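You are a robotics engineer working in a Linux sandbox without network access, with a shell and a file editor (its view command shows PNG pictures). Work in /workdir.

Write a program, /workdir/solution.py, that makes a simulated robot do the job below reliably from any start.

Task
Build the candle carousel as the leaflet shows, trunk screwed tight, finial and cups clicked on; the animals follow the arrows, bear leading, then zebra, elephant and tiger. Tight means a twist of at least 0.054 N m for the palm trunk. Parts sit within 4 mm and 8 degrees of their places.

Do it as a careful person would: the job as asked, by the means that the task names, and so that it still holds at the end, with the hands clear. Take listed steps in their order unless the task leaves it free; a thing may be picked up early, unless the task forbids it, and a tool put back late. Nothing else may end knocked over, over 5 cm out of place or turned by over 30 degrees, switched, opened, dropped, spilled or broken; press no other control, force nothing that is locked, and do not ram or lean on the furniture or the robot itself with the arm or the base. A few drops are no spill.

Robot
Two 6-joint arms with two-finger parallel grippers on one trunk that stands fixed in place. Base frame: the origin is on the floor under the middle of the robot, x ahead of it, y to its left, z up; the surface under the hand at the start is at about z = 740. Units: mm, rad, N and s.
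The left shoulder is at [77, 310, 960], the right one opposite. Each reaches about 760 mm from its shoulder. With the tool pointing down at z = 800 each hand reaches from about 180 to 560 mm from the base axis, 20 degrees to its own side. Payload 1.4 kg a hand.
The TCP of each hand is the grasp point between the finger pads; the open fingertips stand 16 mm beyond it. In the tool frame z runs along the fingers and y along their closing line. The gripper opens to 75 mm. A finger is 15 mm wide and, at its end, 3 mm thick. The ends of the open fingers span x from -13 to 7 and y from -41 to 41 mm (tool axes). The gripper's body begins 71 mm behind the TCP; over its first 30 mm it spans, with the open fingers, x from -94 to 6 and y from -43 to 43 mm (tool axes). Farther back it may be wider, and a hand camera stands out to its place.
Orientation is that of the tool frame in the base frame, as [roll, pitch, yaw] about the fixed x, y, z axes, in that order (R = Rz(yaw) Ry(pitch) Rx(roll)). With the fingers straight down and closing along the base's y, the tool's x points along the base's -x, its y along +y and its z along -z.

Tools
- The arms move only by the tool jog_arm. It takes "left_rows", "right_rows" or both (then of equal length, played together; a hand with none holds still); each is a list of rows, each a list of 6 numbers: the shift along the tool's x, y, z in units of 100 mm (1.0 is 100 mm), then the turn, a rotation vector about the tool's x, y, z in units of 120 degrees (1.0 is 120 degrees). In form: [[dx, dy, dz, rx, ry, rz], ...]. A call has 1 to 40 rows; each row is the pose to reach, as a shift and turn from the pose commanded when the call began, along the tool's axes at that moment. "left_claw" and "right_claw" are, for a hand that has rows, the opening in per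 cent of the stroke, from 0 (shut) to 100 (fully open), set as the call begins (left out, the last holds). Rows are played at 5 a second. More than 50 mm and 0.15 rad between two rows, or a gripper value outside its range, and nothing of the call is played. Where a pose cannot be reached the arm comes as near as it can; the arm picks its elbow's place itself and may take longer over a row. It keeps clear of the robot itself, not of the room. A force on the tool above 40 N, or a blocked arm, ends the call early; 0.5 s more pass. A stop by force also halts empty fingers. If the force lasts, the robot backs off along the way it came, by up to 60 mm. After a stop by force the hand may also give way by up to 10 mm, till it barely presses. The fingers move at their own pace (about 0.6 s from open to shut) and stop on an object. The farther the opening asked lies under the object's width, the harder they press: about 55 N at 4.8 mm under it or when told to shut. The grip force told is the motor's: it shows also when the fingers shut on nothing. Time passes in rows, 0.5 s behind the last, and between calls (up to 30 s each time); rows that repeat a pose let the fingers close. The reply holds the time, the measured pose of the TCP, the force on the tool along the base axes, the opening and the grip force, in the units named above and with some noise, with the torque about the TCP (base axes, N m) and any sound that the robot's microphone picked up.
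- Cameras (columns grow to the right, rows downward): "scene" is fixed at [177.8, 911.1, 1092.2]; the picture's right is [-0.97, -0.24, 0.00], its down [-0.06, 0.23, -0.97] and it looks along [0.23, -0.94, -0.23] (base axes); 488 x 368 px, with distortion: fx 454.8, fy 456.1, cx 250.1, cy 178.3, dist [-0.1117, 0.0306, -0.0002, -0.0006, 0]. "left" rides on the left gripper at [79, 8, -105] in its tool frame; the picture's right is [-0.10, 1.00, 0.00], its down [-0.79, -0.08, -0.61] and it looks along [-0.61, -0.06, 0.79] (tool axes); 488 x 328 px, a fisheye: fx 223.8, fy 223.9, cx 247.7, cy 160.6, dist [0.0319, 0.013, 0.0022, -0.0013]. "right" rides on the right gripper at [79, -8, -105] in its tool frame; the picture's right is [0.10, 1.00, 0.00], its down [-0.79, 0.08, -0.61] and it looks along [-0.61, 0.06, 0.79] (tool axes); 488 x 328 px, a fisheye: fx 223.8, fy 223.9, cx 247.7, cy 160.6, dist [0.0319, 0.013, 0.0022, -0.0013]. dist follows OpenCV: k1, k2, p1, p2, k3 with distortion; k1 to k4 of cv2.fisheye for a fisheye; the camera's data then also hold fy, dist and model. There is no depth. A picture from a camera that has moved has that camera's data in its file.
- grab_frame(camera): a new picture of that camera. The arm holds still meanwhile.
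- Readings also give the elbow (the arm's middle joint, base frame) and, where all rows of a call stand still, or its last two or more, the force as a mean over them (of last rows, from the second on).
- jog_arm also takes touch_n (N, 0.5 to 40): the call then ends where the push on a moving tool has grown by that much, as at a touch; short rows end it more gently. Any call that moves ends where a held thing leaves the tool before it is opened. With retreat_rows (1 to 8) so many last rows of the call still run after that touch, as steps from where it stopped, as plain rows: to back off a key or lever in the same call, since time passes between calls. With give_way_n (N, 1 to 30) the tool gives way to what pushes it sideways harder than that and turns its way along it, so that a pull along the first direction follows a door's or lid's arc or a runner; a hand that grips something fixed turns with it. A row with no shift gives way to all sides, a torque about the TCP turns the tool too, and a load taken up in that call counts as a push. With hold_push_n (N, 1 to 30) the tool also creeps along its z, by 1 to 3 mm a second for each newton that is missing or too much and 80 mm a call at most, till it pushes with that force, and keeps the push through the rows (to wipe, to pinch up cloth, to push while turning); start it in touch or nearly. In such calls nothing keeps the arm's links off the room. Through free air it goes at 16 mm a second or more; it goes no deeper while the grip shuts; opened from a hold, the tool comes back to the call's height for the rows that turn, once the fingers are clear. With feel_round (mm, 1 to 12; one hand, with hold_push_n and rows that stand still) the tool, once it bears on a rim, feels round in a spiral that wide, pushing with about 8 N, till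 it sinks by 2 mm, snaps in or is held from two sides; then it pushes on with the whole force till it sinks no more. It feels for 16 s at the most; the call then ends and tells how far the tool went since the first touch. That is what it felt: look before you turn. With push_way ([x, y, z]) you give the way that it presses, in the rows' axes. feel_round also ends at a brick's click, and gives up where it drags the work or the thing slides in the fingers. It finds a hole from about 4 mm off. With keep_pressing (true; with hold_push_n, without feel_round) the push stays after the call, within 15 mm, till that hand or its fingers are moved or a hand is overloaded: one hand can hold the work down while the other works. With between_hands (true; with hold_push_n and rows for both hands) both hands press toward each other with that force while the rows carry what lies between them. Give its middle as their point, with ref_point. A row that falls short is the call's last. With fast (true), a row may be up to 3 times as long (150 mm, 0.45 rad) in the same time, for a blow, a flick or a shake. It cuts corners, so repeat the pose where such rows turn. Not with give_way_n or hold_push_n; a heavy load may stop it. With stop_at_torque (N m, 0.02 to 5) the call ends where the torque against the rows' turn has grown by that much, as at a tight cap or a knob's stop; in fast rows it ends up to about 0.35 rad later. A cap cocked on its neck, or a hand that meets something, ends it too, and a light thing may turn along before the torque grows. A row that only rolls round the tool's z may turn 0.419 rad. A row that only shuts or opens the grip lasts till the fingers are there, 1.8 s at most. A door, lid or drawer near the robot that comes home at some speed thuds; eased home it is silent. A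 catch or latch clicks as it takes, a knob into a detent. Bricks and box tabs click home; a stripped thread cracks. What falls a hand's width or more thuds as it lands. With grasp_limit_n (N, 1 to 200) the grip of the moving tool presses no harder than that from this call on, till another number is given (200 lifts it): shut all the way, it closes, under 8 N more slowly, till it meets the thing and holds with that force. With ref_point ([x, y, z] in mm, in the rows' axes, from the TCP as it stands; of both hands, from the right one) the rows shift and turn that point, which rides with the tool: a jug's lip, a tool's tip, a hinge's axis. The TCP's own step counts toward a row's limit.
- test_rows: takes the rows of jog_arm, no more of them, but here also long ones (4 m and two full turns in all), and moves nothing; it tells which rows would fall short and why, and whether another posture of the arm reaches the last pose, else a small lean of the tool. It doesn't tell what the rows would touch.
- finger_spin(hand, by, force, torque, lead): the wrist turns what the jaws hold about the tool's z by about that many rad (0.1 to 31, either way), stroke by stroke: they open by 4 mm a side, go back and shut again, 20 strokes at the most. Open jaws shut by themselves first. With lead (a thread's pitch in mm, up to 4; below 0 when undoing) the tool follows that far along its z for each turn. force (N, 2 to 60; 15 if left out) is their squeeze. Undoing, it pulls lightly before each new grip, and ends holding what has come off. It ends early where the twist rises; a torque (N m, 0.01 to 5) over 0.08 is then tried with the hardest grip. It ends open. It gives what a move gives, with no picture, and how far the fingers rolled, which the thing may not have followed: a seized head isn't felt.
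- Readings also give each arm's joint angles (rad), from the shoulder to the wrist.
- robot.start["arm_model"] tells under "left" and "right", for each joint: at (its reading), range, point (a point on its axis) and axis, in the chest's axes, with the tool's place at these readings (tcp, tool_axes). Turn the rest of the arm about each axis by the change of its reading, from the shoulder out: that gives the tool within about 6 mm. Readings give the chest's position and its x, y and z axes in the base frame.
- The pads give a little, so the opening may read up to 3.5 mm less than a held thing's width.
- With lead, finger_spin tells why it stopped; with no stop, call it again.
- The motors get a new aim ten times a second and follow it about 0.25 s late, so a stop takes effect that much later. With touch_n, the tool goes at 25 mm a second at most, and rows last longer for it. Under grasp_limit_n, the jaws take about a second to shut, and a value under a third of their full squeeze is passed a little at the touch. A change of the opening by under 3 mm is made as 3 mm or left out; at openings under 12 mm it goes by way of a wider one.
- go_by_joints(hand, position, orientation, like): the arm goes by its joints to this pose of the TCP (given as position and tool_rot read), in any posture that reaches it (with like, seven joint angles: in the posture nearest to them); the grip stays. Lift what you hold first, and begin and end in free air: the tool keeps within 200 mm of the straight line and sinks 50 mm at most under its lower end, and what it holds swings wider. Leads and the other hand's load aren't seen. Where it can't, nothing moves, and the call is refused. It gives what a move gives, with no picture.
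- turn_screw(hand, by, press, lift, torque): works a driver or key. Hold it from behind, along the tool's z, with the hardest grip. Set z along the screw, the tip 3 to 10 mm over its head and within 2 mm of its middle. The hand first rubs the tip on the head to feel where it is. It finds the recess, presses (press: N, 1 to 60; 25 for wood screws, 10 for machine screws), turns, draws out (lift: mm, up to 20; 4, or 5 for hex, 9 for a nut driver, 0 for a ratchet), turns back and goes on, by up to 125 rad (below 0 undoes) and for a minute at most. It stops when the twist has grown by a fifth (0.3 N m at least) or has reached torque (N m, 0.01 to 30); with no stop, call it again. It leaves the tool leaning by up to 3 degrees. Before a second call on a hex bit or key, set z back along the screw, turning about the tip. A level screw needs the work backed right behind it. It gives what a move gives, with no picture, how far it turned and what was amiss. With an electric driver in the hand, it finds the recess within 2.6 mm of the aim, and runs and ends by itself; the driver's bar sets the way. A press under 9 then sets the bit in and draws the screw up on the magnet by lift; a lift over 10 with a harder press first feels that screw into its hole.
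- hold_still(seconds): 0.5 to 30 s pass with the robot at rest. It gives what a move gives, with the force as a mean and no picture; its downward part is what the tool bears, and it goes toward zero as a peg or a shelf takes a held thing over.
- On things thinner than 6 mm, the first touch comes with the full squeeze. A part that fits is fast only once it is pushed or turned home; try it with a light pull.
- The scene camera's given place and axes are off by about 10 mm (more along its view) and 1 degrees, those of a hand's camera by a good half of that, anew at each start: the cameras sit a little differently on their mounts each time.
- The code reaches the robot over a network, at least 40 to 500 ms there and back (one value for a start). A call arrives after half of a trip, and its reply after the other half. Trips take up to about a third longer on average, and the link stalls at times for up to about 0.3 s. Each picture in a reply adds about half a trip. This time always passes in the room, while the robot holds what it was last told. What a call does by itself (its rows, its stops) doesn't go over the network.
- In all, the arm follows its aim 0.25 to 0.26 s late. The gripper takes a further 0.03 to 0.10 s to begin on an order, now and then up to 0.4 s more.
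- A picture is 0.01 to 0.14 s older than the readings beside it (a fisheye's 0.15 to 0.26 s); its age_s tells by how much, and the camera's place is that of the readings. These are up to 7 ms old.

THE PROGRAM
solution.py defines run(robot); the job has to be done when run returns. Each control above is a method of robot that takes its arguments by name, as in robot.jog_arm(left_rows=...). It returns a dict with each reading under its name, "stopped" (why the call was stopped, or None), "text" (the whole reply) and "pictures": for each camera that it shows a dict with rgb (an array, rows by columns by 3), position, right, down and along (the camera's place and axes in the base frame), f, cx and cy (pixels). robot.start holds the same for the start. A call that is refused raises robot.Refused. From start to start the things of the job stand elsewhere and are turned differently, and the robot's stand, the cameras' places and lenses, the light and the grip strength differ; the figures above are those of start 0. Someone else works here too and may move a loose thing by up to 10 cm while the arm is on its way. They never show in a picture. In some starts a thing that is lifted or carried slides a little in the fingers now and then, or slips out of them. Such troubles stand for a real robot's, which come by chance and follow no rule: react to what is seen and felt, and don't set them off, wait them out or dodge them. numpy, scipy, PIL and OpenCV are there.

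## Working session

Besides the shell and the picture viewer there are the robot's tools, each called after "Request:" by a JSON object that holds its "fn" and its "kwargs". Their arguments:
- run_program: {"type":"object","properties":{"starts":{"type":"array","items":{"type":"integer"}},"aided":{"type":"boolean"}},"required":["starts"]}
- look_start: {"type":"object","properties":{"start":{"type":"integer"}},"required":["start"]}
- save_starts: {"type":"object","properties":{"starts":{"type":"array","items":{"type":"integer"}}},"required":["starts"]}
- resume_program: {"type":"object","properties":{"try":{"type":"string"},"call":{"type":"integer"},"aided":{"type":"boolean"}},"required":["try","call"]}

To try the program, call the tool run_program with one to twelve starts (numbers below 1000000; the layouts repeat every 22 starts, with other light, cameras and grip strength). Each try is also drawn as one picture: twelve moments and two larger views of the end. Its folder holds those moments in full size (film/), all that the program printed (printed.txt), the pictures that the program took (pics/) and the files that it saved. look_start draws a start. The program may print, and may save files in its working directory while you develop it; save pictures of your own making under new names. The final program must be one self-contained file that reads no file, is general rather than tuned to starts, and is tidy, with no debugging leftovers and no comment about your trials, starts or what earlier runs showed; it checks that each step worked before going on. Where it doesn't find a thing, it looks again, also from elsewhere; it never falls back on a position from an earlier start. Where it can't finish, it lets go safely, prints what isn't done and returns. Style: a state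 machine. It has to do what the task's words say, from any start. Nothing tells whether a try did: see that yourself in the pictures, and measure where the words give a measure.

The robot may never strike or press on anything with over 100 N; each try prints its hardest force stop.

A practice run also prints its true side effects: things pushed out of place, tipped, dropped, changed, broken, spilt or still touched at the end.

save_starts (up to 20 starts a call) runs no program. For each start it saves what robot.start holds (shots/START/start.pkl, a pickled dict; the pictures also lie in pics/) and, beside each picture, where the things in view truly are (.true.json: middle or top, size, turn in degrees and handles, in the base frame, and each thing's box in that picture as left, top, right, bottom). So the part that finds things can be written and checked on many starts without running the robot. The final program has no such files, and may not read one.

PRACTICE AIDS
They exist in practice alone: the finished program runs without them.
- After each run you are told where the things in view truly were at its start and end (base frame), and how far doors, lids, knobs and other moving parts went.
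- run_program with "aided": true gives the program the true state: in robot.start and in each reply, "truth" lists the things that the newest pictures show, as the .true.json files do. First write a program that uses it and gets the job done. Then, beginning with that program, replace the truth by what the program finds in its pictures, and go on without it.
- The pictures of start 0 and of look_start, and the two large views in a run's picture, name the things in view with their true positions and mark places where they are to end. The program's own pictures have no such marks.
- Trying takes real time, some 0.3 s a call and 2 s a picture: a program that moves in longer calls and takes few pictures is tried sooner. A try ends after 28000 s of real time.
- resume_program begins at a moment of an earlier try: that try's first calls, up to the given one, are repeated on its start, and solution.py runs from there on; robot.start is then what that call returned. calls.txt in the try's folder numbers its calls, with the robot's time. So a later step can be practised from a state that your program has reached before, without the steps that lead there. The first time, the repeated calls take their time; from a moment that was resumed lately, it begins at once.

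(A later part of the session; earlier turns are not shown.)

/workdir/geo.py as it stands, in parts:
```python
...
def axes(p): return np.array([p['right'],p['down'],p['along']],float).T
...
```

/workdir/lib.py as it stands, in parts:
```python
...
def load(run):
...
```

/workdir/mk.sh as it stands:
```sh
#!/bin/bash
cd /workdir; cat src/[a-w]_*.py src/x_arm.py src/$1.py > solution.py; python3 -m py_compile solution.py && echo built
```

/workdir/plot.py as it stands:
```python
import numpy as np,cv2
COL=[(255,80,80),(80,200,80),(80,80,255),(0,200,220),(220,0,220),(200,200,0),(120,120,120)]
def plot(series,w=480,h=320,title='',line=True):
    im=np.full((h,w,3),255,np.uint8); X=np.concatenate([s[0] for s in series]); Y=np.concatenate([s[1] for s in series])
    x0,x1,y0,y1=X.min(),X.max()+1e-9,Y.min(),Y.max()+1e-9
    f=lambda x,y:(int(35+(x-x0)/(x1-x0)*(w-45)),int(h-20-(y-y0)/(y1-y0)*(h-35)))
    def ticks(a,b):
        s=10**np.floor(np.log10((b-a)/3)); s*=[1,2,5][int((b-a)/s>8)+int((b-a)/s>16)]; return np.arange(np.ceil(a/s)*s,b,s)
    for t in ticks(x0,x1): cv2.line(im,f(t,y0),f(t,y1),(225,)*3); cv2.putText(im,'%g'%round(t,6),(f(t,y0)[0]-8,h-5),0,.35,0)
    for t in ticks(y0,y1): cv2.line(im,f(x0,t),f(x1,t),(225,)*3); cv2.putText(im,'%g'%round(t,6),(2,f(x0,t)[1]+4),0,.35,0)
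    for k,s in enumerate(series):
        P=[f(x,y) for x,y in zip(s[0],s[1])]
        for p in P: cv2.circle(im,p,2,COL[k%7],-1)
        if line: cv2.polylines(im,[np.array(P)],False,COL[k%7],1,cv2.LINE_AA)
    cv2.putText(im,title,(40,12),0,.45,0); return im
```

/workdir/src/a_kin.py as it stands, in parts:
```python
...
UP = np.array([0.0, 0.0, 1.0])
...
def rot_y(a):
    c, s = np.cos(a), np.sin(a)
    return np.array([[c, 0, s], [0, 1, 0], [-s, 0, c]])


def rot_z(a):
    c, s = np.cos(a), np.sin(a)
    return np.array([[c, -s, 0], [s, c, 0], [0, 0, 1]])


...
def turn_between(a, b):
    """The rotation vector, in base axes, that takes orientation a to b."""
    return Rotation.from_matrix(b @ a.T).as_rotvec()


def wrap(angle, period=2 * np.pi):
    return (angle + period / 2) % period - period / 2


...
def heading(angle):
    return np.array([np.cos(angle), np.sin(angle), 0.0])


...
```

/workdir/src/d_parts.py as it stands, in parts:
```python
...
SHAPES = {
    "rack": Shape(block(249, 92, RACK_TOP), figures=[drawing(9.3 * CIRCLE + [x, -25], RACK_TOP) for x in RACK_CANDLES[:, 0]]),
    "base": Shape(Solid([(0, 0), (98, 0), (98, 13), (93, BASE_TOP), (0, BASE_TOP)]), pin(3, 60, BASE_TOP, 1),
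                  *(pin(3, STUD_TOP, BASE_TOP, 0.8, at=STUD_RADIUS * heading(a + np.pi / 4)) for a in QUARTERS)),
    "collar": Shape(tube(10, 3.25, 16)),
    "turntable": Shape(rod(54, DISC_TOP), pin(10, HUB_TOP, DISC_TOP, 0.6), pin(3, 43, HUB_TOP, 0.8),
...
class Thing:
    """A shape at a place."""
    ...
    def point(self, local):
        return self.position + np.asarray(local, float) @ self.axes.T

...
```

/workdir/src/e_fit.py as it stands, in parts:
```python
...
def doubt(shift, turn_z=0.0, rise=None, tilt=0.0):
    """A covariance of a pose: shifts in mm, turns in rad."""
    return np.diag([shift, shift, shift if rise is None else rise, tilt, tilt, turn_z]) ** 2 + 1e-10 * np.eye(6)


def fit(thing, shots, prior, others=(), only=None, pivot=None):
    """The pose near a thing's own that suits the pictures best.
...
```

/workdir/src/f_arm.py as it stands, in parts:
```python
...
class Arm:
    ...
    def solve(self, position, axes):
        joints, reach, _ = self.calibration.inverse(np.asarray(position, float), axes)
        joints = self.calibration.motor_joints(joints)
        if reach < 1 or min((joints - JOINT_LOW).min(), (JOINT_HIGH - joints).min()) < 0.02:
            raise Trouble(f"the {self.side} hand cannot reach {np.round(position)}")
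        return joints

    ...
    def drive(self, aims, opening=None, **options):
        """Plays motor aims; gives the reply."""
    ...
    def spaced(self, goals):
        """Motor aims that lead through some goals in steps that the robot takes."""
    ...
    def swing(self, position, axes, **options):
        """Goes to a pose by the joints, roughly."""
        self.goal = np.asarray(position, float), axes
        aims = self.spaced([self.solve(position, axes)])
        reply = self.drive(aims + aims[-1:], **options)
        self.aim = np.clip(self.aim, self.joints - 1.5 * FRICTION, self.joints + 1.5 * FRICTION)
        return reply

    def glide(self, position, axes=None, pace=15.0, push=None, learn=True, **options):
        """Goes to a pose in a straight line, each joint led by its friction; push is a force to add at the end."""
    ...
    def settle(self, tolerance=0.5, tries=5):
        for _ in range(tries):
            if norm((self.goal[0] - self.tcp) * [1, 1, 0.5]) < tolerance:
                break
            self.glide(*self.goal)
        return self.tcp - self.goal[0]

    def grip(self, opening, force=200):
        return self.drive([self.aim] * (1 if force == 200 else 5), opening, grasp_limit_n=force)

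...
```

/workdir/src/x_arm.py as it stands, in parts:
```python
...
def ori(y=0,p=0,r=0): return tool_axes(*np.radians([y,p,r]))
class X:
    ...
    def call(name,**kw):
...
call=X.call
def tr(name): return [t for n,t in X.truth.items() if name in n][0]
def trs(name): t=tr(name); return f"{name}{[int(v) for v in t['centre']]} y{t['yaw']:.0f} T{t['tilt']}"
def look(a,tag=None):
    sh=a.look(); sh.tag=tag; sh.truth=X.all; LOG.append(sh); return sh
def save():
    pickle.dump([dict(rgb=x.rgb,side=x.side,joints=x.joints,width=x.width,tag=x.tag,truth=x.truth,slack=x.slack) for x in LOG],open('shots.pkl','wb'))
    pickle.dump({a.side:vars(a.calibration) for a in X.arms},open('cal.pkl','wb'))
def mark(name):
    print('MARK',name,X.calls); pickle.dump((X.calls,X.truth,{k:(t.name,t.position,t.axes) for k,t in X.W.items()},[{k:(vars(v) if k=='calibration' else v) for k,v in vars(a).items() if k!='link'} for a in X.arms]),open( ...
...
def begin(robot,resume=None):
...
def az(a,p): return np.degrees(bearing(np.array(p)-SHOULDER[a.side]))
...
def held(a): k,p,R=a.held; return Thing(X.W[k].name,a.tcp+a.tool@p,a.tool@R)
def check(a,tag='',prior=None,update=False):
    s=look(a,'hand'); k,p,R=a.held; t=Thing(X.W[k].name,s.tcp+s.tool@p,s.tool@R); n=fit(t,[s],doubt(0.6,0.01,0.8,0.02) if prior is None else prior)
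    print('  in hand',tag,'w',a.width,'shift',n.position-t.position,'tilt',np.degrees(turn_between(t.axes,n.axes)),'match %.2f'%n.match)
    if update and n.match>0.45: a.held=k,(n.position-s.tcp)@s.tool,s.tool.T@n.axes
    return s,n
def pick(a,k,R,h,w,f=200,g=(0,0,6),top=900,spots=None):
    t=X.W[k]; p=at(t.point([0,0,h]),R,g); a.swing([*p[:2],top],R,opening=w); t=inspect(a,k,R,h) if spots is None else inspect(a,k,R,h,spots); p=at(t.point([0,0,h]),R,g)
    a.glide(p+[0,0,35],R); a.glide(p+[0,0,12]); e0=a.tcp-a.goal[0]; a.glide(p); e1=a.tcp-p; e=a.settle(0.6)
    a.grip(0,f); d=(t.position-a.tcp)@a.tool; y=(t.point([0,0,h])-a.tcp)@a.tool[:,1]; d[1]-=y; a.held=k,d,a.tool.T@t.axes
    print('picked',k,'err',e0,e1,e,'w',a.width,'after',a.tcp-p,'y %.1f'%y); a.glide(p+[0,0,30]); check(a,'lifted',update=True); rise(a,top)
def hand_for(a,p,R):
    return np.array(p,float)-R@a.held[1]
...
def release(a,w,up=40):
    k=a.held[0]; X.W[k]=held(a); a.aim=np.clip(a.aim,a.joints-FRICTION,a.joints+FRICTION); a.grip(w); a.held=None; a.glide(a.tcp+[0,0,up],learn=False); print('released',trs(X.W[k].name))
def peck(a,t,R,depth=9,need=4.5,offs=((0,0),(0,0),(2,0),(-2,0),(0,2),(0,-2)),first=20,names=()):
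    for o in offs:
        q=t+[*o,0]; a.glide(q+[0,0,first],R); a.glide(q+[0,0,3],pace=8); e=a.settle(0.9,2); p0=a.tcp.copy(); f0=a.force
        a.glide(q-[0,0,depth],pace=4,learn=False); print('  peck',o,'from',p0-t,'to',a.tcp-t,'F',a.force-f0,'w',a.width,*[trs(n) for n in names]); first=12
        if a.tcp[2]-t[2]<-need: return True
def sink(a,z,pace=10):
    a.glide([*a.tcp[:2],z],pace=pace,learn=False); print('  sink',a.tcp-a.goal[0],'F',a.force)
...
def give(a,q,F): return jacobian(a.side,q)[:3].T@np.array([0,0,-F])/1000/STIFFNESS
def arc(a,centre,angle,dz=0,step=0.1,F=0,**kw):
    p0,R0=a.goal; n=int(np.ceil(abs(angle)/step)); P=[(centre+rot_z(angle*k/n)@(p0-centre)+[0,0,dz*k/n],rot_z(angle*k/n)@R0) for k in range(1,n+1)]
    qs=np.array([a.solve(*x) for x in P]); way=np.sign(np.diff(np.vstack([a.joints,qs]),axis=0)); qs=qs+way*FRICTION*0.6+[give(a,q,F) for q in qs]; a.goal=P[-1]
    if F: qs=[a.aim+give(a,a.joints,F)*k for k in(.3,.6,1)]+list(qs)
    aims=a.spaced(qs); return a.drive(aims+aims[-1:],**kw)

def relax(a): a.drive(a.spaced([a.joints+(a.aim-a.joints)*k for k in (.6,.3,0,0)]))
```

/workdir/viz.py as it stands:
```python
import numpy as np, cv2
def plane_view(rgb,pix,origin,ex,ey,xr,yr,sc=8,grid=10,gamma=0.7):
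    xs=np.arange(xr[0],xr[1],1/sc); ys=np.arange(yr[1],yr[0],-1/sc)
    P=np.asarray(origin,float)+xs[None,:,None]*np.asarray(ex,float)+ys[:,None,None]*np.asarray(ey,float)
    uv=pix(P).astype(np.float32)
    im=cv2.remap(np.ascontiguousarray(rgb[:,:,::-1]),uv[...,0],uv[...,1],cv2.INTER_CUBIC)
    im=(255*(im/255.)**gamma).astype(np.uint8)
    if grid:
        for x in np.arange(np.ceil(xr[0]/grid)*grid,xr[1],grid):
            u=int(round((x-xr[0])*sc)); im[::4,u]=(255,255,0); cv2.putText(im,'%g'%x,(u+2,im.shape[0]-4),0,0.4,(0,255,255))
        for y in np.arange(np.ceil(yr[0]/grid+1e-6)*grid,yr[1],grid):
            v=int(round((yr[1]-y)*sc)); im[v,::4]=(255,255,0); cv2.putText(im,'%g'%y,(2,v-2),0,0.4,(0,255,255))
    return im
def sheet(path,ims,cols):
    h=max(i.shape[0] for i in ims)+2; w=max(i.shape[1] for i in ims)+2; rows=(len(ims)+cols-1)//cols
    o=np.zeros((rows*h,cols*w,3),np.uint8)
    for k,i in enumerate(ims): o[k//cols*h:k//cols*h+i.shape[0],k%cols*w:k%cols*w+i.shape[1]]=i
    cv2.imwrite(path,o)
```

Request:
{"fn": "resume_program", "kwargs": {"try": "018_start32", "call": 304, "aided": true}}

```text
start 32: the program ran to its end; ended at 571 s after 72 calls; force stops 0; side effects: carousel trunk is still touched; picture: runs/019_start32/film.png
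truly, at the start (base frame, mm): carousel base middle [433.0, -115.0, 770.0], turned -90.0 degrees; brass collar middle [355.0, -245.0, 748.0], turned 118.0 degrees; carousel turntable middle [556.0, -384.0, 761.0], turned 95.0 degrees; wooden tiger middle [368.0, 178.0, 758.0], turned 9.0 degrees; wooden elephant middle [629.0, 182.0, 760.0], turned 52.0 degrees; wooden zebra middle [260.0, -157.0, 763.0], turned 68.0 degrees; wooden bear middle [292.0, -47.0, 758.0], turned -60.0 degrees; palm crown middle [284.0, -294.0, 751.0], turned 97.0 degrees; carousel fan middle [407.0, -352.0, 754.0], turned 95.0 degrees; thin red candle middle [318.0, 106.0, 779.0], turned 84.0 degrees; thin red candle middle [368.0, 101.0, 779.0], turned 84.0 degrees; thin red candle middle [417.0, 96.0, 779.0], turned 84.0 degrees; thin red candle middle [467.0, 91.0, 779.0], turned 84.0 degrees; palm trunk middle [517.0, 36.0, 813.0], turned 84.0 degrees; brass finial middle [492.0, 175.0, 750.0], turned 9.0 degrees; candle cup middle [603.0, 104.0, 755.0], turned -146.0 degrees
truly, at the end (base frame, mm): carousel base middle [433.0, -115.0, 770.0], turned -90.0 degrees; carousel turntable middle [433.0, -115.0, 796.0], turned 17.0 degrees; wooden tiger middle [368.0, 178.0, 758.0], turned 9.0 degrees; wooden elephant middle [629.0, 182.0, 760.0], turned 52.0 degrees; wooden zebra middle [260.0, -157.0, 763.0], turned 68.0 degrees; wooden bear middle [400.0, -128.0, 796.0], turned -73.0 degrees; palm crown middle [284.0, -294.0, 751.0], turned 97.0 degrees; carousel fan middle [407.0, -352.0, 754.0], turned 95.0 degrees; thin red candle middle [318.0, 106.0, 779.0], turned 84.0 degrees; thin red candle middle [368.0, 101.0, 779.0], turned 84.0 degrees; thin red candle middle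 [417.0, 96.0, 779.0], turned 84.0 degrees; thin red candle middle [467.0, 91.0, 779.0], turned 84.0 degrees; palm trunk middle [433.0, -116.0, 873.0], turned 50.0 degrees; brass finial middle [492.0, 175.0, 750.0], turned 9.0 degrees; candle cup middle [603.0, 104.0, 755.0], turned -146.0 degrees; candle cup middle [603.0, -56.0, 755.0], turned 127.0 degrees
0 4 [-1.5  0.2 -1.1] [1.3 0.4 2.6] [-0.3  0.3  0.9] trunk[433, -117, 875] y-29 T1 [810.0, 940.0] turned -105.0 -3.0 base[433, -115, 770] y-90 T0
MARK t0 310
1 4 [-0.2 -0.6 -1. ] [-0.6 -1.2  2.2] [ 0.5 -0.8  0.3] trunk[434, -116, 875] y-133 T1 [810.0, 940.0] turned -104.0 -2.0 base[433, -115, 770] y-90 T0
MARK t1 315
2 8 [-1.7 -0.9 -2.3] [-0.5 -1.   4.5] [ 0.3 -0.7  0.4] trunk[433, -116, 875] y122 T1 [809.0, 940.0] turned -105.0 -1.0 base[433, -115, 770] y-90 T0
MARK t2 320
3 8 [-1.5  0.2 -2.4] [-0.3  0.4  7.9] [0.1 0.1 0.3] trunk[433, -116, 874] y17 T0 [809.0, 939.0] turned -105.0 -1.0 base[433, -115, 770] y-90 T0
MARK t3 325
4 8 [-1.3 -0.4 -2.2] [-0.6 -1.2  6.7] [ 0.1 -0.6  0.3] trunk[433, -116, 874] y-88 T1 [809.0, 939.0] turned -105.0 -1.0 base[433, -115, 770] y-90 T0
MARK t4 330
5 8 [-1.4 -0.6 -1.9] [-0.5 -0.3  6.4] [-0.1 -0.8  0.3] trunk[434, -116, 874] y167 T0 [809.0, 939.0] turned -105.0 -1.0 base[433, -115, 770] y-90 T0
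MARK t5 335
6 8 [-1.6  0.1 -2.2] [-0.2  0.5  4.6] [ 0.5 -0.9  0.2] trunk[433, -116, 873] y62 T0 [808.0, 938.0] turned -105.0 -1.0 base[433, -115, 770] y-90 T0
MARK t6 340
7 8 [-1.4 -0.7 -2.2] [ 0.1 -0.6  6.1] [-0.2 -0.5 -0.1] trunk[433, -116, 873] y-42 T1 [808.0, 938.0] turned -105.0 -1.0 base[433, -115, 770] y-90 T0
MARK t7 345
8 8 [-1.6 -0.5 -2. ] [-0.2  0.2  5.9] [ 0.3 -0.1  0.3] trunk[432, -116, 873] y-147 T1 [808.0, 938.0] turned -105.0 -100.0 base[433, -115, 770] y-90 T0
MARK t8 350
9 8 [-1.3  0.5 -1.4] [ 0.  -0.5  6.5] [ 0.4 -0.8  0.1] trunk[434, -115, 873] y108 T0 [808.0, 938.0] turned -105.0 -104.0 base[433, -115, 770] y-90 T0
MARK t9 355
10 8 [-1.4 -0.  -1.4] [-0.4  0.3  6.5] [ 0.  -0.8 -0.1] trunk[434, -116, 873] y3 T1 [808.0, 938.0] turned -105.0 -105.0 base[433, -115, 770] y-90 T0
MARK t10 360
11 8 [-1.8  0.4 -1.9] [ 0.3 -0.6  5. ] [ 0.6 -0.8  0.3] trunk[433, -116, 873] y-101 T0 [808.0, 938.0] turned -105.0 -104.0 base[433, -115, 770] y-90 T0
MARK t11 365
12 8 [-2.2 -0.  -1.7] [ 0.1 -0.6  6.1] [-0.3 -0.3  0.1] trunk[432, -116, 873] y154 T1 [808.0, 938.0] turned -105.0 -105.0 base[433, -115, 770] y-90 T0
MARK t12 370
13 8 [-1.3 -1.2 -1.9] [0.1 0.3 6.4] [ 0.2 -0.1 -0.1] trunk[433, -116, 873] y49 T0 [808.0, 938.0] turned -105.0 -105.0 base[433, -115, 770] y-90 T0
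MARK t13 375
```

```bash
cd /workdir && cat > src/x_e15.py <<'E'
def run(robot):
    try:
        a,b=begin(robot,'019_start32/t13'); W=X.W; T=W['turntable']; c=T.position
        R0=ori(az(a,T.position)+55,32); z=a.tcp[2]+1
        for i,F in enumerate([0,8,16,24,32,0]):
            a.grip(32); a.goal=a.tcp.copy(),a.goal[1]; p=c+rot_z(np.radians(-105))@(hand_for(a,c,R0)-c); a.goal=np.r_[p[:2],z],a.goal[1]
            arc(a,c,np.radians(105),step=0.13); a.settle(1,1); a.grip(0); a.goal=np.r_[a.goal[0][:2],a.tcp[2]],a.goal[1]; M=[]; Q=[]
            if F: a.drive(a.spaced([a.aim+give(a,a.joints,F)*k/6 for k in range(1,7)]))
            for k in range(7):
                p0,R1=a.goal; P=[(c+rot_z(x)@(p0-c),rot_z(x)@R1) for x in np.radians([-5,-10,-15])]; qs=[a.solve(*x) for x in P]; a.goal=P[-1]; r=a.drive(a.spaced([q+give(a,q,F) for q in qs])+[qs[-1]+give(a,qs[-1],F)]*3)
                M.append(np.r_[a.force,a.moment*100,a.tcp-a.goal[0],wrap(tr('trunk')['yaw']-tr('turntable')['yaw'],360)])
            M=np.array(M); print(F,M.mean(0),'Mz',M[:,5],'rel',M[:,-1],trs('trunk'),trs('base')); relax(a); print('  after',a.tcp-a.goal[0],wrap(tr('trunk')['yaw']-tr('turntable')['yaw'],360))
            mark('u%d'%i)
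        print(X.last['text'][:900])
    finally: save()
E
./mk.sh x_e15
```

```text
built
```

Request:
{"fn": "resume_program", "kwargs": {"try": "019_start32", "call": 375, "aided": true}}

```text
start 32: the program ran to its end; ended at 705 s after 71 calls; force stops 0; side effects: carousel trunk is still touched; picture: runs/020_start32/film.png
truly, at the start (base frame, mm): carousel base middle [433.0, -115.0, 770.0], turned -90.0 degrees; brass collar middle [355.0, -245.0, 748.0], turned 118.0 degrees; carousel turntable middle [556.0, -384.0, 761.0], turned 95.0 degrees; wooden tiger middle [368.0, 178.0, 758.0], turned 9.0 degrees; wooden elephant middle [629.0, 182.0, 760.0], turned 52.0 degrees; wooden zebra middle [260.0, -157.0, 763.0], turned 68.0 degrees; wooden bear middle [292.0, -47.0, 758.0], turned -60.0 degrees; palm crown middle [284.0, -294.0, 751.0], turned 97.0 degrees; carousel fan middle [407.0, -352.0, 754.0], turned 95.0 degrees; thin red candle middle [318.0, 106.0, 779.0], turned 84.0 degrees; thin red candle middle [368.0, 101.0, 779.0], turned 84.0 degrees; thin red candle middle [417.0, 96.0, 779.0], turned 84.0 degrees; thin red candle middle [467.0, 91.0, 779.0], turned 84.0 degrees; palm trunk middle [517.0, 36.0, 813.0], turned 84.0 degrees; brass finial middle [492.0, 175.0, 750.0], turned 9.0 degrees; candle cup middle [603.0, 104.0, 755.0], turned -146.0 degrees
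truly, at the end (base frame, mm): carousel base middle [432.0, -115.0, 770.0], turned -90.0 degrees; carousel turntable middle [433.0, -115.0, 796.0], turned 140.0 degrees; wooden tiger middle [368.0, 178.0, 758.0], turned 9.0 degrees; wooden elephant middle [629.0, 182.0, 760.0], turned 52.0 degrees; wooden zebra middle [260.0, -157.0, 763.0], turned 68.0 degrees; wooden bear middle [462.0, -136.0, 795.0], turned 51.0 degrees; palm crown middle [284.0, -294.0, 751.0], turned 97.0 degrees; carousel fan middle [407.0, -352.0, 754.0], turned 95.0 degrees; thin red candle middle [318.0, 106.0, 779.0], turned 84.0 degrees; thin red candle middle [368.0, 101.0, 779.0], turned 84.0 degrees; thin red candle middle [417.0, 96.0, 779.0], turned 84.0 degrees; thin red candle middle [467.0, 91.0, 779.0], turned 84.0 degrees; palm trunk middle [434.0, -116.0, 873.0], turned 156.0 degrees; brass finial middle [492.0, 175.0, 750.0], turned 9.0 degrees; candle cup middle [603.0, 104.0, 755.0], turned -146.0 degrees; candle cup middle [603.0, -56.0, 755.0], turned 127.0 degrees
Mz [1. 6. 5. 6. 5. 3. 5.] rel [33. 33. 32. 33. 32. 33. 32.] trunk[433, -116, 873] y-160 T1 base[433, -115, 770] y-90 T0
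  after [-0.2 -0.2  0.4] 32.0
MARK u1 398
16 [ 1.9  0.6 13.9 -0.1 -1.6  4.6 -5.  -1.9 -3.7 23.6] Mz [ 5.  3.  8.  5.  8.  4. -1.] rel [25. 25. 23. 23. 23. 23. 23.] trunk[433, -116, 873] y96 T1 base[433, -115, 770] y-90 T0
  after [-1.1 -0.5  0.5] 22.0
MARK u2 410
24 [ 2.6  1.6 20.2 -0.6 -1.9  3.4 -8.9 -2.9 -7.4 15.9] Mz [5. 7. 4. 0. 4. 2. 2.] rel [15. 16. 16. 16. 16. 16. 16.] trunk[431, -116, 873] y-8 T1 base[433, -115, 770] y-90 T0
  after [-2.7 -0.2 -0.8] 16.0
MARK u3 422
   [427 jog_arm] stopped in row 6 (right hand): the arm was blocked; the commanded pose is now the measured one []
   [428 jog_arm] stopped in row 10 (right hand): the arm was blocked; the commanded pose is now the measured one []
   [429 jog_arm] stopped in row 10 (right hand): the arm was blocked; the commanded pose is now the measured one []
   [430 jog_arm] stopped in row 10 (right hand): the arm was blocked; the commanded pose is now the measured one []
   [431 jog_arm] stopped in row 10 (right hand): the arm was blocked; the commanded pose is now the measured one []
   [432 jog_arm] stopped in row 10 (right hand): the arm was blocked; the commanded pose is now the measured one []
32 [ 0.5 -0.3  5.4 -5.4 -1.   0.  -4.9 -0.6 -6.8 15.9] Mz [-1. -1. -5.  0.  0.  2.  5.] rel [16. 16. 16. 16. 16. 15. 16.] trunk[429, -116, 873] y-99 T2 base[432, -115, 770] y-90 T0
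  after [-7.3  2.5 -6.8] 16.0
MARK u4 434
0 [-0.2 -0.9  3.8 -6.9 -3.   3.  -1.6 -0.3 -1.8 15.9] Mz [6. 2. 2. 2. 3. 2. 4.] rel [15. 16. 16. 16. 16. 16. 16.] trunk[434, -117, 873] y156 T1 base[432, -115, 770] y-90 T0
  after [-2.2  1.1 -2.2] 16.0
MARK u5 446
t: 704.6
left_position: [300.5, 300.2, 981.9]
left_tool_rot: [3.14, 0.173, 3.14]
left_contact_force: [0.2, -0.3, -0.5]
left_moment: [0.01, 0.0, -0.01]
left_width: 75.1
left_grasp_force: 0.0
left_joint angles: [0.0, -0.113, 0.0, 1.909, 1.171, 1.573, -0.002]
left_elbow: [50.1, 300.1, 1221.9]
right_position: [432.6, -109.0, 868.0]
right_tool_rot: [3.107, 0.562, 2.733]
right_contact_force: [-0.6, 0.4, 3.8]
right_moment: [-0.02, -0.03, 0.04]
right_width: 16.7
right_grasp_force: 60.9
right_joint angles: [0.567, 0.41, 0.0, 1.813, 0.548, 2.005, 0.883]
right_elbow: [166.0, -232.9, 1201.9]
right joints allow a turn about the tool's z of: [1.047, -3.142]
chest position: [-0.1, -0.0, 960.0]
chest axes: [[1.0, 0.0, 0.0], [0.0, 1.0, 0.0], [0.0, 0.0, 1.0]]
stops so far: 6
```

```bash
cd /workdir && cat > src/x_e16.py <<'E'
def rel(): return wrap(tr('trunk')['yaw']-tr('turntable')['yaw'],360)
def run(robot):
    try:
        a,b=begin(robot,'020_start32/u5'); W=X.W; T=W['turntable']; c=T.position
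        a.grip(40); a.glide(a.tcp+[0,0,90],pace=25,learn=False); R=ori(az(a,c)+40,0); a.swing([*c[:2],960],R); a.glide([*c[:2],872],R); a.settle(); a.grip(0)
        Rb=ori(0,15,-48); tip=c+45*heading(np.radians(95))+[0,0,11]; p=tip-Rb@[1.5,0,15]
        b.swing(p-Rb[:,2]*70+[0,0,40],Rb,opening=0); b.glide(p+[0,0,12]-Rb[:,2]*15,Rb); b.glide(p+[0,0,5]); b.settle(1,2); b.glide(p-[0,0,2],push=-UP*8); print('left',b.tcp-p,b.force,trs('turntable')); look(a,'hold'); look(b,'hold'); call('grab_frame',camera='scene'); mark('hold')
        a.goal=np.r_[c[:2],a.tcp[2]],R
        for k in range(26):
            ang=-5 if k>3 else [3,-1,-1,-1][k]
            p0,R1=a.goal; R1=rot_z(np.radians(ang))@R1; a.goal=p0,R1; r=a.drive([a.solve(p0,R1)]*3)
            print(k,'lag %.1f'%np.degrees(turn_between(R1,a.tool)[2]),'Mz %.2f'%a.moment[2],'rel',rel(),trs('turntable'),'L',b.force,b.tcp-p,tr('trunk')['foot_top_z'])
    finally: save()
E
./mk.sh x_e16
```

```text
built
```

Request:
{"fn": "resume_program", "kwargs": {"try": "020_start32", "call": 446, "aided": true}}

```text
start 32: the program ran to its end; ended at 756 s after 43 calls; force stops 0; side effects: carousel disc is still touched; carousel trunk is still touched; picture: runs/021_start32/film.png
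truly, at the start (base frame, mm): carousel base middle [433.0, -115.0, 770.0], turned -90.0 degrees; brass collar middle [355.0, -245.0, 748.0], turned 118.0 degrees; carousel turntable middle [556.0, -384.0, 761.0], turned 95.0 degrees; wooden tiger middle [368.0, 178.0, 758.0], turned 9.0 degrees; wooden elephant middle [629.0, 182.0, 760.0], turned 52.0 degrees; wooden zebra middle [260.0, -157.0, 763.0], turned 68.0 degrees; wooden bear middle [292.0, -47.0, 758.0], turned -60.0 degrees; palm crown middle [284.0, -294.0, 751.0], turned 97.0 degrees; carousel fan middle [407.0, -352.0, 754.0], turned 95.0 degrees; thin red candle middle [318.0, 106.0, 779.0], turned 84.0 degrees; thin red candle middle [368.0, 101.0, 779.0], turned 84.0 degrees; thin red candle middle [417.0, 96.0, 779.0], turned 84.0 degrees; thin red candle middle [467.0, 91.0, 779.0], turned 84.0 degrees; palm trunk middle [517.0, 36.0, 813.0], turned 84.0 degrees; brass finial middle [492.0, 175.0, 750.0], turned 9.0 degrees; candle cup middle [603.0, 104.0, 755.0], turned -146.0 degrees
truly, at the end (base frame, mm): carousel base middle [432.0, -115.0, 770.0], turned -90.0 degrees; carousel turntable middle [432.0, -115.0, 795.0], turned 51.0 degrees; wooden tiger middle [368.0, 178.0, 758.0], turned 9.0 degrees; wooden elephant middle [629.0, 182.0, 760.0], turned 52.0 degrees; wooden zebra middle [260.0, -157.0, 763.0], turned 68.0 degrees; wooden bear middle [411.0, -144.0, 796.0], turned -39.0 degrees; palm crown middle [284.0, -294.0, 751.0], turned 97.0 degrees; carousel fan middle [407.0, -352.0, 754.0], turned 95.0 degrees; thin red candle middle [318.0, 106.0, 779.0], turned 84.0 degrees; thin red candle middle [368.0, 101.0, 779.0], turned 84.0 degrees; thin red candle middle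 [417.0, 96.0, 779.0], turned 84.0 degrees; thin red candle middle [467.0, 91.0, 779.0], turned 84.0 degrees; palm trunk middle [432.0, -115.0, 873.0], turned 67.0 degrees; brass finial middle [492.0, 175.0, 750.0], turned 9.0 degrees; candle cup middle [603.0, 104.0, 755.0], turned -146.0 degrees; candle cup middle [603.0, -56.0, 755.0], turned 127.0 degrees
8.6] [ 0.5  1.1 -2.4] [808.0, 938.0]
4 lag 2.1 Mz 0.09 rel 15.0 turntable[432, -115, 796] y139 T2 L [-0.6  0.1  8.4] [ 1.7  1.  -2.4] [808.0, 939.0]
5 lag 1.6 Mz 0.05 rel 16.0 turntable[432, -115, 796] y133 T2 L [ 0.  -0.1  6.1] [ 2.4  0.9 -2.4] [808.0, 938.0]
6 lag 1.5 Mz 0.06 rel 16.0 turntable[432, -115, 796] y128 T2 L [ 0.3 -0.7  6.1] [ 2.4  0.9 -2.4] [808.0, 939.0]
7 lag 1.7 Mz 0.11 rel 16.0 turntable[432, -115, 796] y123 T2 L [1.8 0.4 7.5] [ 3.1  0.6 -2. ] [808.0, 938.0]
8 lag 1.7 Mz 0.08 rel 16.0 turntable[432, -115, 796] y118 T2 L [ 1.2 -0.1  6.9] [ 3.1  0.6 -2. ] [808.0, 938.0]
9 lag 1.4 Mz 0.06 rel 16.0 turntable[432, -115, 796] y113 T2 L [ 0.4 -0.9  6. ] [ 2.5  1.  -2.5] [808.0, 938.0]
10 lag 1.8 Mz 0.11 rel 16.0 turntable[432, -115, 796] y108 T2 L [ 1.7 -1.7  5.8] [ 4.7  1.  -2.5] [808.0, 938.0]
11 lag 1.9 Mz 0.10 rel 15.0 turntable[432, -115, 796] y104 T2 L [ 0.8 -2.3  5.8] [ 5.8  0.7 -2.2] [808.0, 938.0]
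12 lag 1.6 Mz 0.11 rel 16.0 turntable[432, -115, 796] y98 T1 L [ 0.2 -1.3  6.1] [ 6.5  0.  -3. ] [808.0, 938.0]
13 lag 1.5 Mz 0.10 rel 16.0 turntable[432, -115, 796] y93 T1 L [ 1.2 -2.   4.6] [ 6.2 -1.  -2. ] [808.0, 938.0]
14 lag 1.8 Mz 0.06 rel 16.0 turntable[433, -115, 796] y88 T2 L [ 0.4 -1.9  5.9] [ 5.5 -0.4 -3.6] [808.0, 938.0]
15 lag 2.3 Mz 0.19 rel 16.0 turntable[433, -115, 796] y84 T2 L [ 1.4 -3.6  3.9] [ 7.7 -0.9 -2.8] [808.0, 938.0]
16 lag 2.2 Mz 0.20 rel 15.0 turntable[432, -115, 796] y80 T1 L [ 3.1 -2.9  3.9] [10.5 -1.1 -2.5] [808.0, 938.0]
17 lag 2.3 Mz 0.19 rel 16.0 turntable[433, -115, 796] y77 T1 L [ 2.8 -3.6  4.4] [11.6 -1.2 -2.4] [808.0, 938.0]
18 lag 2.2 Mz 0.18 rel 16.0 turntable[432, -115, 796] y74 T1 L [ 1.6 -1.9  5.4] [11.8 -1.2 -2.4] [808.0, 938.0]
19 lag 2.3 Mz 0.21 rel 16.0 turntable[433, -115, 796] y69 T1 L [ 1.8 -2.7  4.2] [11.7 -1.  -2.6] [808.0, 938.0]
20 lag 2.4 Mz 0.15 rel 15.0 turntable[433, -115, 796] y65 T1 L [ 2.  -1.5  4.4] [11.5 -0.8 -2.9] [808.0, 938.0]
21 lag 2.6 Mz 0.23 rel 16.0 turntable[432, -115, 796] y62 T1 L [ 2.5 -3.1  4.1] [13.  -0.8 -2.8] [808.0, 938.0]
22 lag 2.5 Mz 0.20 rel 16.0 turntable[432, -115, 796] y59 T1 L [ 2.5 -2.9  3.8] [14.6 -1.1 -2.4] [808.0, 938.0]
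23 lag 2.7 Mz 0.27 rel 15.0 turntable[432, -115, 795] y56 T0 L [ 3.1 -4.4  4.1] [16.3 -1.  -2.3] [808.0, 938.0]
24 lag 2.7 Mz 0.26 rel 15.0 turntable[432, -115, 795] y53 T0 L [ 3.1 -3.1  4.5] [17.6 -1.5 -1.6] [808.0, 938.0]
25 lag 2.7 Mz 0.26 rel 16.0 turntable[432, -115, 795] y51 T0 L [ 1.9 -3.8  4.8] [17.9 -1.7 -1.4] [808.0, 938.0]
```

```bash
cd /workdir && cat > src/x_e17.py <<'E'
def rel(): return wrap(tr('trunk')['yaw']-tr('turntable')['yaw'],360)
def run(robot):
    try:
        a,b=begin(robot,'021_start32/hold'); W=X.W; T=W['turntable']; c=T.position
        call('go_by_joints',hand='right',position=robot.start['right_position'],orientation=robot.start['right_tool_rot'],like=robot.start['right_joint angles']); a.aim=a.joints.copy(); a.goal=a.tcp.copy(),a.tool.copy(); D=[]
        def go(step,n):
            for k in range(n):
                p0,R1=a.goal; m=int(np.ceil(abs(step)/7)); Rs=[rot_z(np.radians(step*(i+1)/m))@R1 for i in range(m)]; a.goal=p0,Rs[-1]; qs=[a.solve(p0,x) for x in Rs]; a.drive(qs+qs[-1:])
                D.append([step,rel(),a.moment[2],np.degrees(turn_between(a.goal[1],a.tool)[2]),tr('turntable')['yaw'],*b.force])
        for cyc in range(3):
            go(20,3); go(4,18); go(-20,3); go(-3,24)
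        go(-5,8)
        np.save('D.npy',np.array(D)); print(np.array(D)[-10:])
    finally: save()
E
./mk.sh x_e17
```

```text
built
```

Request:
{"fn": "resume_program", "kwargs": {"try": "021_start32", "call": 489, "aided": true}}

```text
start 32: the program ran to its end; ended at 913 s after 153 calls; force stops 0; side effects: carousel disc is still touched; carousel trunk is still touched; picture: runs/022_start32/film.png
truly, at the start (base frame, mm): carousel base middle [433.0, -115.0, 770.0], turned -90.0 degrees; brass collar middle [355.0, -245.0, 748.0], turned 118.0 degrees; carousel turntable middle [556.0, -384.0, 761.0], turned 95.0 degrees; wooden tiger middle [368.0, 178.0, 758.0], turned 9.0 degrees; wooden elephant middle [629.0, 182.0, 760.0], turned 52.0 degrees; wooden zebra middle [260.0, -157.0, 763.0], turned 68.0 degrees; wooden bear middle [292.0, -47.0, 758.0], turned -60.0 degrees; palm crown middle [284.0, -294.0, 751.0], turned 97.0 degrees; carousel fan middle [407.0, -352.0, 754.0], turned 95.0 degrees; thin red candle middle [318.0, 106.0, 779.0], turned 84.0 degrees; thin red candle middle [368.0, 101.0, 779.0], turned 84.0 degrees; thin red candle middle [417.0, 96.0, 779.0], turned 84.0 degrees; thin red candle middle [467.0, 91.0, 779.0], turned 84.0 degrees; palm trunk middle [517.0, 36.0, 813.0], turned 84.0 degrees; brass finial middle [492.0, 175.0, 750.0], turned 9.0 degrees; candle cup middle [603.0, 104.0, 755.0], turned -146.0 degrees
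truly, at the end (base frame, mm): carousel base middle [432.0, -114.0, 770.0], turned -90.0 degrees; carousel turntable middle [431.0, -114.0, 795.0], turned 24.0 degrees; wooden tiger middle [368.0, 178.0, 758.0], turned 9.0 degrees; wooden elephant middle [629.0, 182.0, 760.0], turned 52.0 degrees; wooden zebra middle [260.0, -157.0, 763.0], turned 68.0 degrees; wooden bear middle [400.0, -131.0, 796.0], turned -66.0 degrees; palm crown middle [284.0, -294.0, 751.0], turned 97.0 degrees; carousel fan middle [407.0, -352.0, 754.0], turned 95.0 degrees; thin red candle middle [318.0, 106.0, 779.0], turned 84.0 degrees; thin red candle middle [368.0, 101.0, 779.0], turned 84.0 degrees; thin red candle middle [417.0, 96.0, 779.0], turned 84.0 degrees; thin red candle middle [467.0, 91.0, 779.0], turned 84.0 degrees; palm trunk middle [431.0, -114.0, 873.0], turned 40.0 degrees; brass finial middle [492.0, 175.0, 750.0], turned 9.0 degrees; candle cup middle [603.0, 104.0, 755.0], turned -146.0 degrees; candle cup middle [603.0, -56.0, 755.0], turned 127.0 degrees
[[-3.  15.   0.2  1.8 67.   1.7 -2.7  4.9]
 [-3.  15.   0.3  1.7 64.   2.4 -3.3  3.9]
 [-5.  16.   0.2  1.7 59.   2.8 -3.3  4.6]
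 [-5.  16.   0.3  1.7 54.   2.5 -3.6  3.7]
 [-5.  16.   0.2  1.9 50.   2.9 -2.8  4.2]
 [-5.  15.   0.2  2.  46.   2.8 -3.8  3.7]
 [-5.  16.   0.1  0.8 39.   0.8 -1.4  5.8]
 [-5.  15.   0.1  1.  35.   1.2 -1.3  6.2]
 [-5.  16.   0.1  0.6 29.   0.4 -1.1  6.4]
 [-5.  16.   0.1  0.6 24.   1.6 -1.1  7.6]]
```

```bash
cd /workdir && cat > f2.py <<'E'
from lib import *
from plot import *
D=np.load('runs/022_start32/D.npy'); n=np.arange(len(D))
sheet('v/a.png',[plot([(n,D[:,1]),(n,D[:,4]),(n,D[:,2]*200)],w=1000,title='rel (blue), turntable yaw (green), Mz*200 (red)')],1)
E
python3 f2.py
```

```text
(no output)
```

View /workdir/v/a.png

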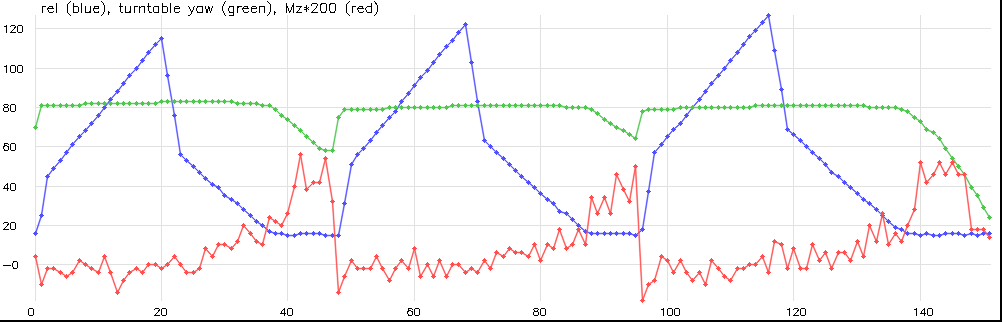

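```bash
cd /workdir
cat >> src/x_arm.py <<'E'
def lying(name,middle,head,tilt=85):
    R=rot_z(head)@rot_y(np.radians(tilt)); return Thing(name,np.array(middle,float)-R@SHAPES[name].box.mean(0),R)
def rel(): return wrap(tr('trunk')['yaw']-tr('turntable')['yaw'],360)
E
cat > src/x_e18.py <<'E'
def run(robot):
    try:
        a,b=begin(robot,'020_start32/u5'); W=X.W; T=W['turntable']; c=T.position
        a.grip(40); a.held=None; a.glide(a.tcp+[0,0,100],pace=25,learn=False); W['trunk']=Thing('trunk',[*c[:2],808]); W['bear']=Thing('bear',[0,0,0])
        for k,R,h,w in (('crown',ori(35,8),17,36),('fan',ori(0,8),21,42)):
            a.swing([350,-250,965],R); pick(a,k,R,h,w,g=(0,0,5),top=850); a.glide([*a.tcp[:2],985],pace=30,learn=False)
            R=ori(az(a,c),8); S=[]; t=hand_for(a,W['trunk'].point([0,0,130]),R)
            for d in ((0,60,20),(0,-60,20),(20,0,25)): a.swing(t+d,R); S.append(look(a,'rod'))
            n=fit(W['trunk'],S,doubt(1,0,0.3,0.005),[held(a)]); print('trunk',n.position,n.point([0,0,130]),n.match); check(a); t=hand_for(a,n.point([0,0,130]),R)
            for o in [(2,0),(0,-2),(-2,0),(0,3)]: peck(a,t,R,offs=[o],names=[k,'trunk'])
            peck(a,t,R); sink(a,t[2]-(61 if k=='crown' else 39)); release(a,w-6,80); mark(k)
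        F=W['finial']; m=np.array(tr('finial')['centre']); S=[]; R=ori(-15,5)
        for d in ((0,0,70),(-40,50,50),(-40,-50,50),(20,0,60)): b.swing(m+d+[0,0,15],R); S.append(look(b,'finial'))
        f=max((fit(lying('finial',m,h),S,doubt(2,0.2,0.5,0.03)) for h in np.arange(16)*np.pi/8),key=lambda f:f.match); print(f.position,f.axes[:,2]*100,f.match,trs('finial'),rel()); W['finial']=f; mark('finial')
    finally: save()
E
./mk.sh x_e18
```

```text
built
```

Request:
{"fn": "resume_program", "kwargs": {"try": "020_start32", "call": 446, "aided": true}}

```text
start 32: the program crashed; ended at 729 s after 23 calls; force stops 0; side effects: carousel crown is still touched; picture: runs/023_start32/film.png
truly, at the start (base frame, mm): carousel base middle [433.0, -115.0, 770.0], turned -90.0 degrees; brass collar middle [355.0, -245.0, 748.0], turned 118.0 degrees; carousel turntable middle [556.0, -384.0, 761.0], turned 95.0 degrees; wooden tiger middle [368.0, 178.0, 758.0], turned 9.0 degrees; wooden elephant middle [629.0, 182.0, 760.0], turned 52.0 degrees; wooden zebra middle [260.0, -157.0, 763.0], turned 68.0 degrees; wooden bear middle [292.0, -47.0, 758.0], turned -60.0 degrees; palm crown middle [284.0, -294.0, 751.0], turned 97.0 degrees; carousel fan middle [407.0, -352.0, 754.0], turned 95.0 degrees; thin red candle middle [318.0, 106.0, 779.0], turned 84.0 degrees; thin red candle middle [368.0, 101.0, 779.0], turned 84.0 degrees; thin red candle middle [417.0, 96.0, 779.0], turned 84.0 degrees; thin red candle middle [467.0, 91.0, 779.0], turned 84.0 degrees; palm trunk middle [517.0, 36.0, 813.0], turned 84.0 degrees; brass finial middle [492.0, 175.0, 750.0], turned 9.0 degrees; candle cup middle [603.0, 104.0, 755.0], turned -146.0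 degrees
truly, at the end (base frame, mm): carousel base middle [432.0, -115.0, 770.0], turned -90.0 degrees; carousel turntable middle [432.0, -115.0, 795.0], turned 140.0 degrees; wooden tiger middle [368.0, 178.0, 758.0], turned 9.0 degrees; wooden elephant middle [629.0, 182.0, 760.0], turned 52.0 degrees; wooden zebra middle [260.0, -157.0, 763.0], turned 68.0 degrees; wooden bear middle [461.0, -136.0, 796.0], turned 51.0 degrees; palm crown middle [287.0, -294.0, 973.0], turned 102.0 degrees; carousel fan middle [407.0, -352.0, 754.0], turned 95.0 degrees; thin red candle middle [318.0, 106.0, 779.0], turned 84.0 degrees; thin red candle middle [368.0, 101.0, 779.0], turned 84.0 degrees; thin red candle middle [417.0, 96.0, 779.0], turned 84.0 degrees; thin red candle middle [467.0, 91.0, 779.0], turned 84.0 degrees; palm trunk middle [433.0, -115.0, 873.0], turned 156.0 degrees; brass finial middle [492.0, 175.0, 750.0], turned 9.0 degrees; candle cup middle [603.0, 104.0, 755.0], turned -146.0 degrees; candle cup middle [603.0, -56.0, 755.0], turned 127.0 degrees
inspect crown [ 284.9 -293.8  740. ] moved [3.1 1.1 0. ] match 0.71 yaw 97.0 crown[284, -294, 751] y97 T0
picked crown err [-4.5  0.5  1. ] [-3.9  0.2  3.1] [-4.3  0.1  2.4] w 13.6 after [-0.1 -0.1  1.9] y 0.1
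  in hand lifted w 13.6 shift [-0.3  0.6 -0.2] tilt [-0.5  1.1  0. ] match 0.77
Traceback (most recent call last):
  File "solution.py", line 990, in run
    for d in ((0,60,20),(0,-60,20),(20,0,25)): a.swing(t+d,R); S.append(look(a,'rod'))
                                               ~~~~~~~^^^^^^^
  File "solution.py", line 806, in swing
    aims = self.spaced([self.solve(position, axes)])
                        ~~~~~~~~~~^^^^^^^^^^^^^^^^
  File "solution.py", line 769, in solve
    raise Trouble(f"the {self.side} hand cannot reach {np.round(position)}")
<run_path>.Trouble: the right hand cannot reach [432. -56. 982.]
```

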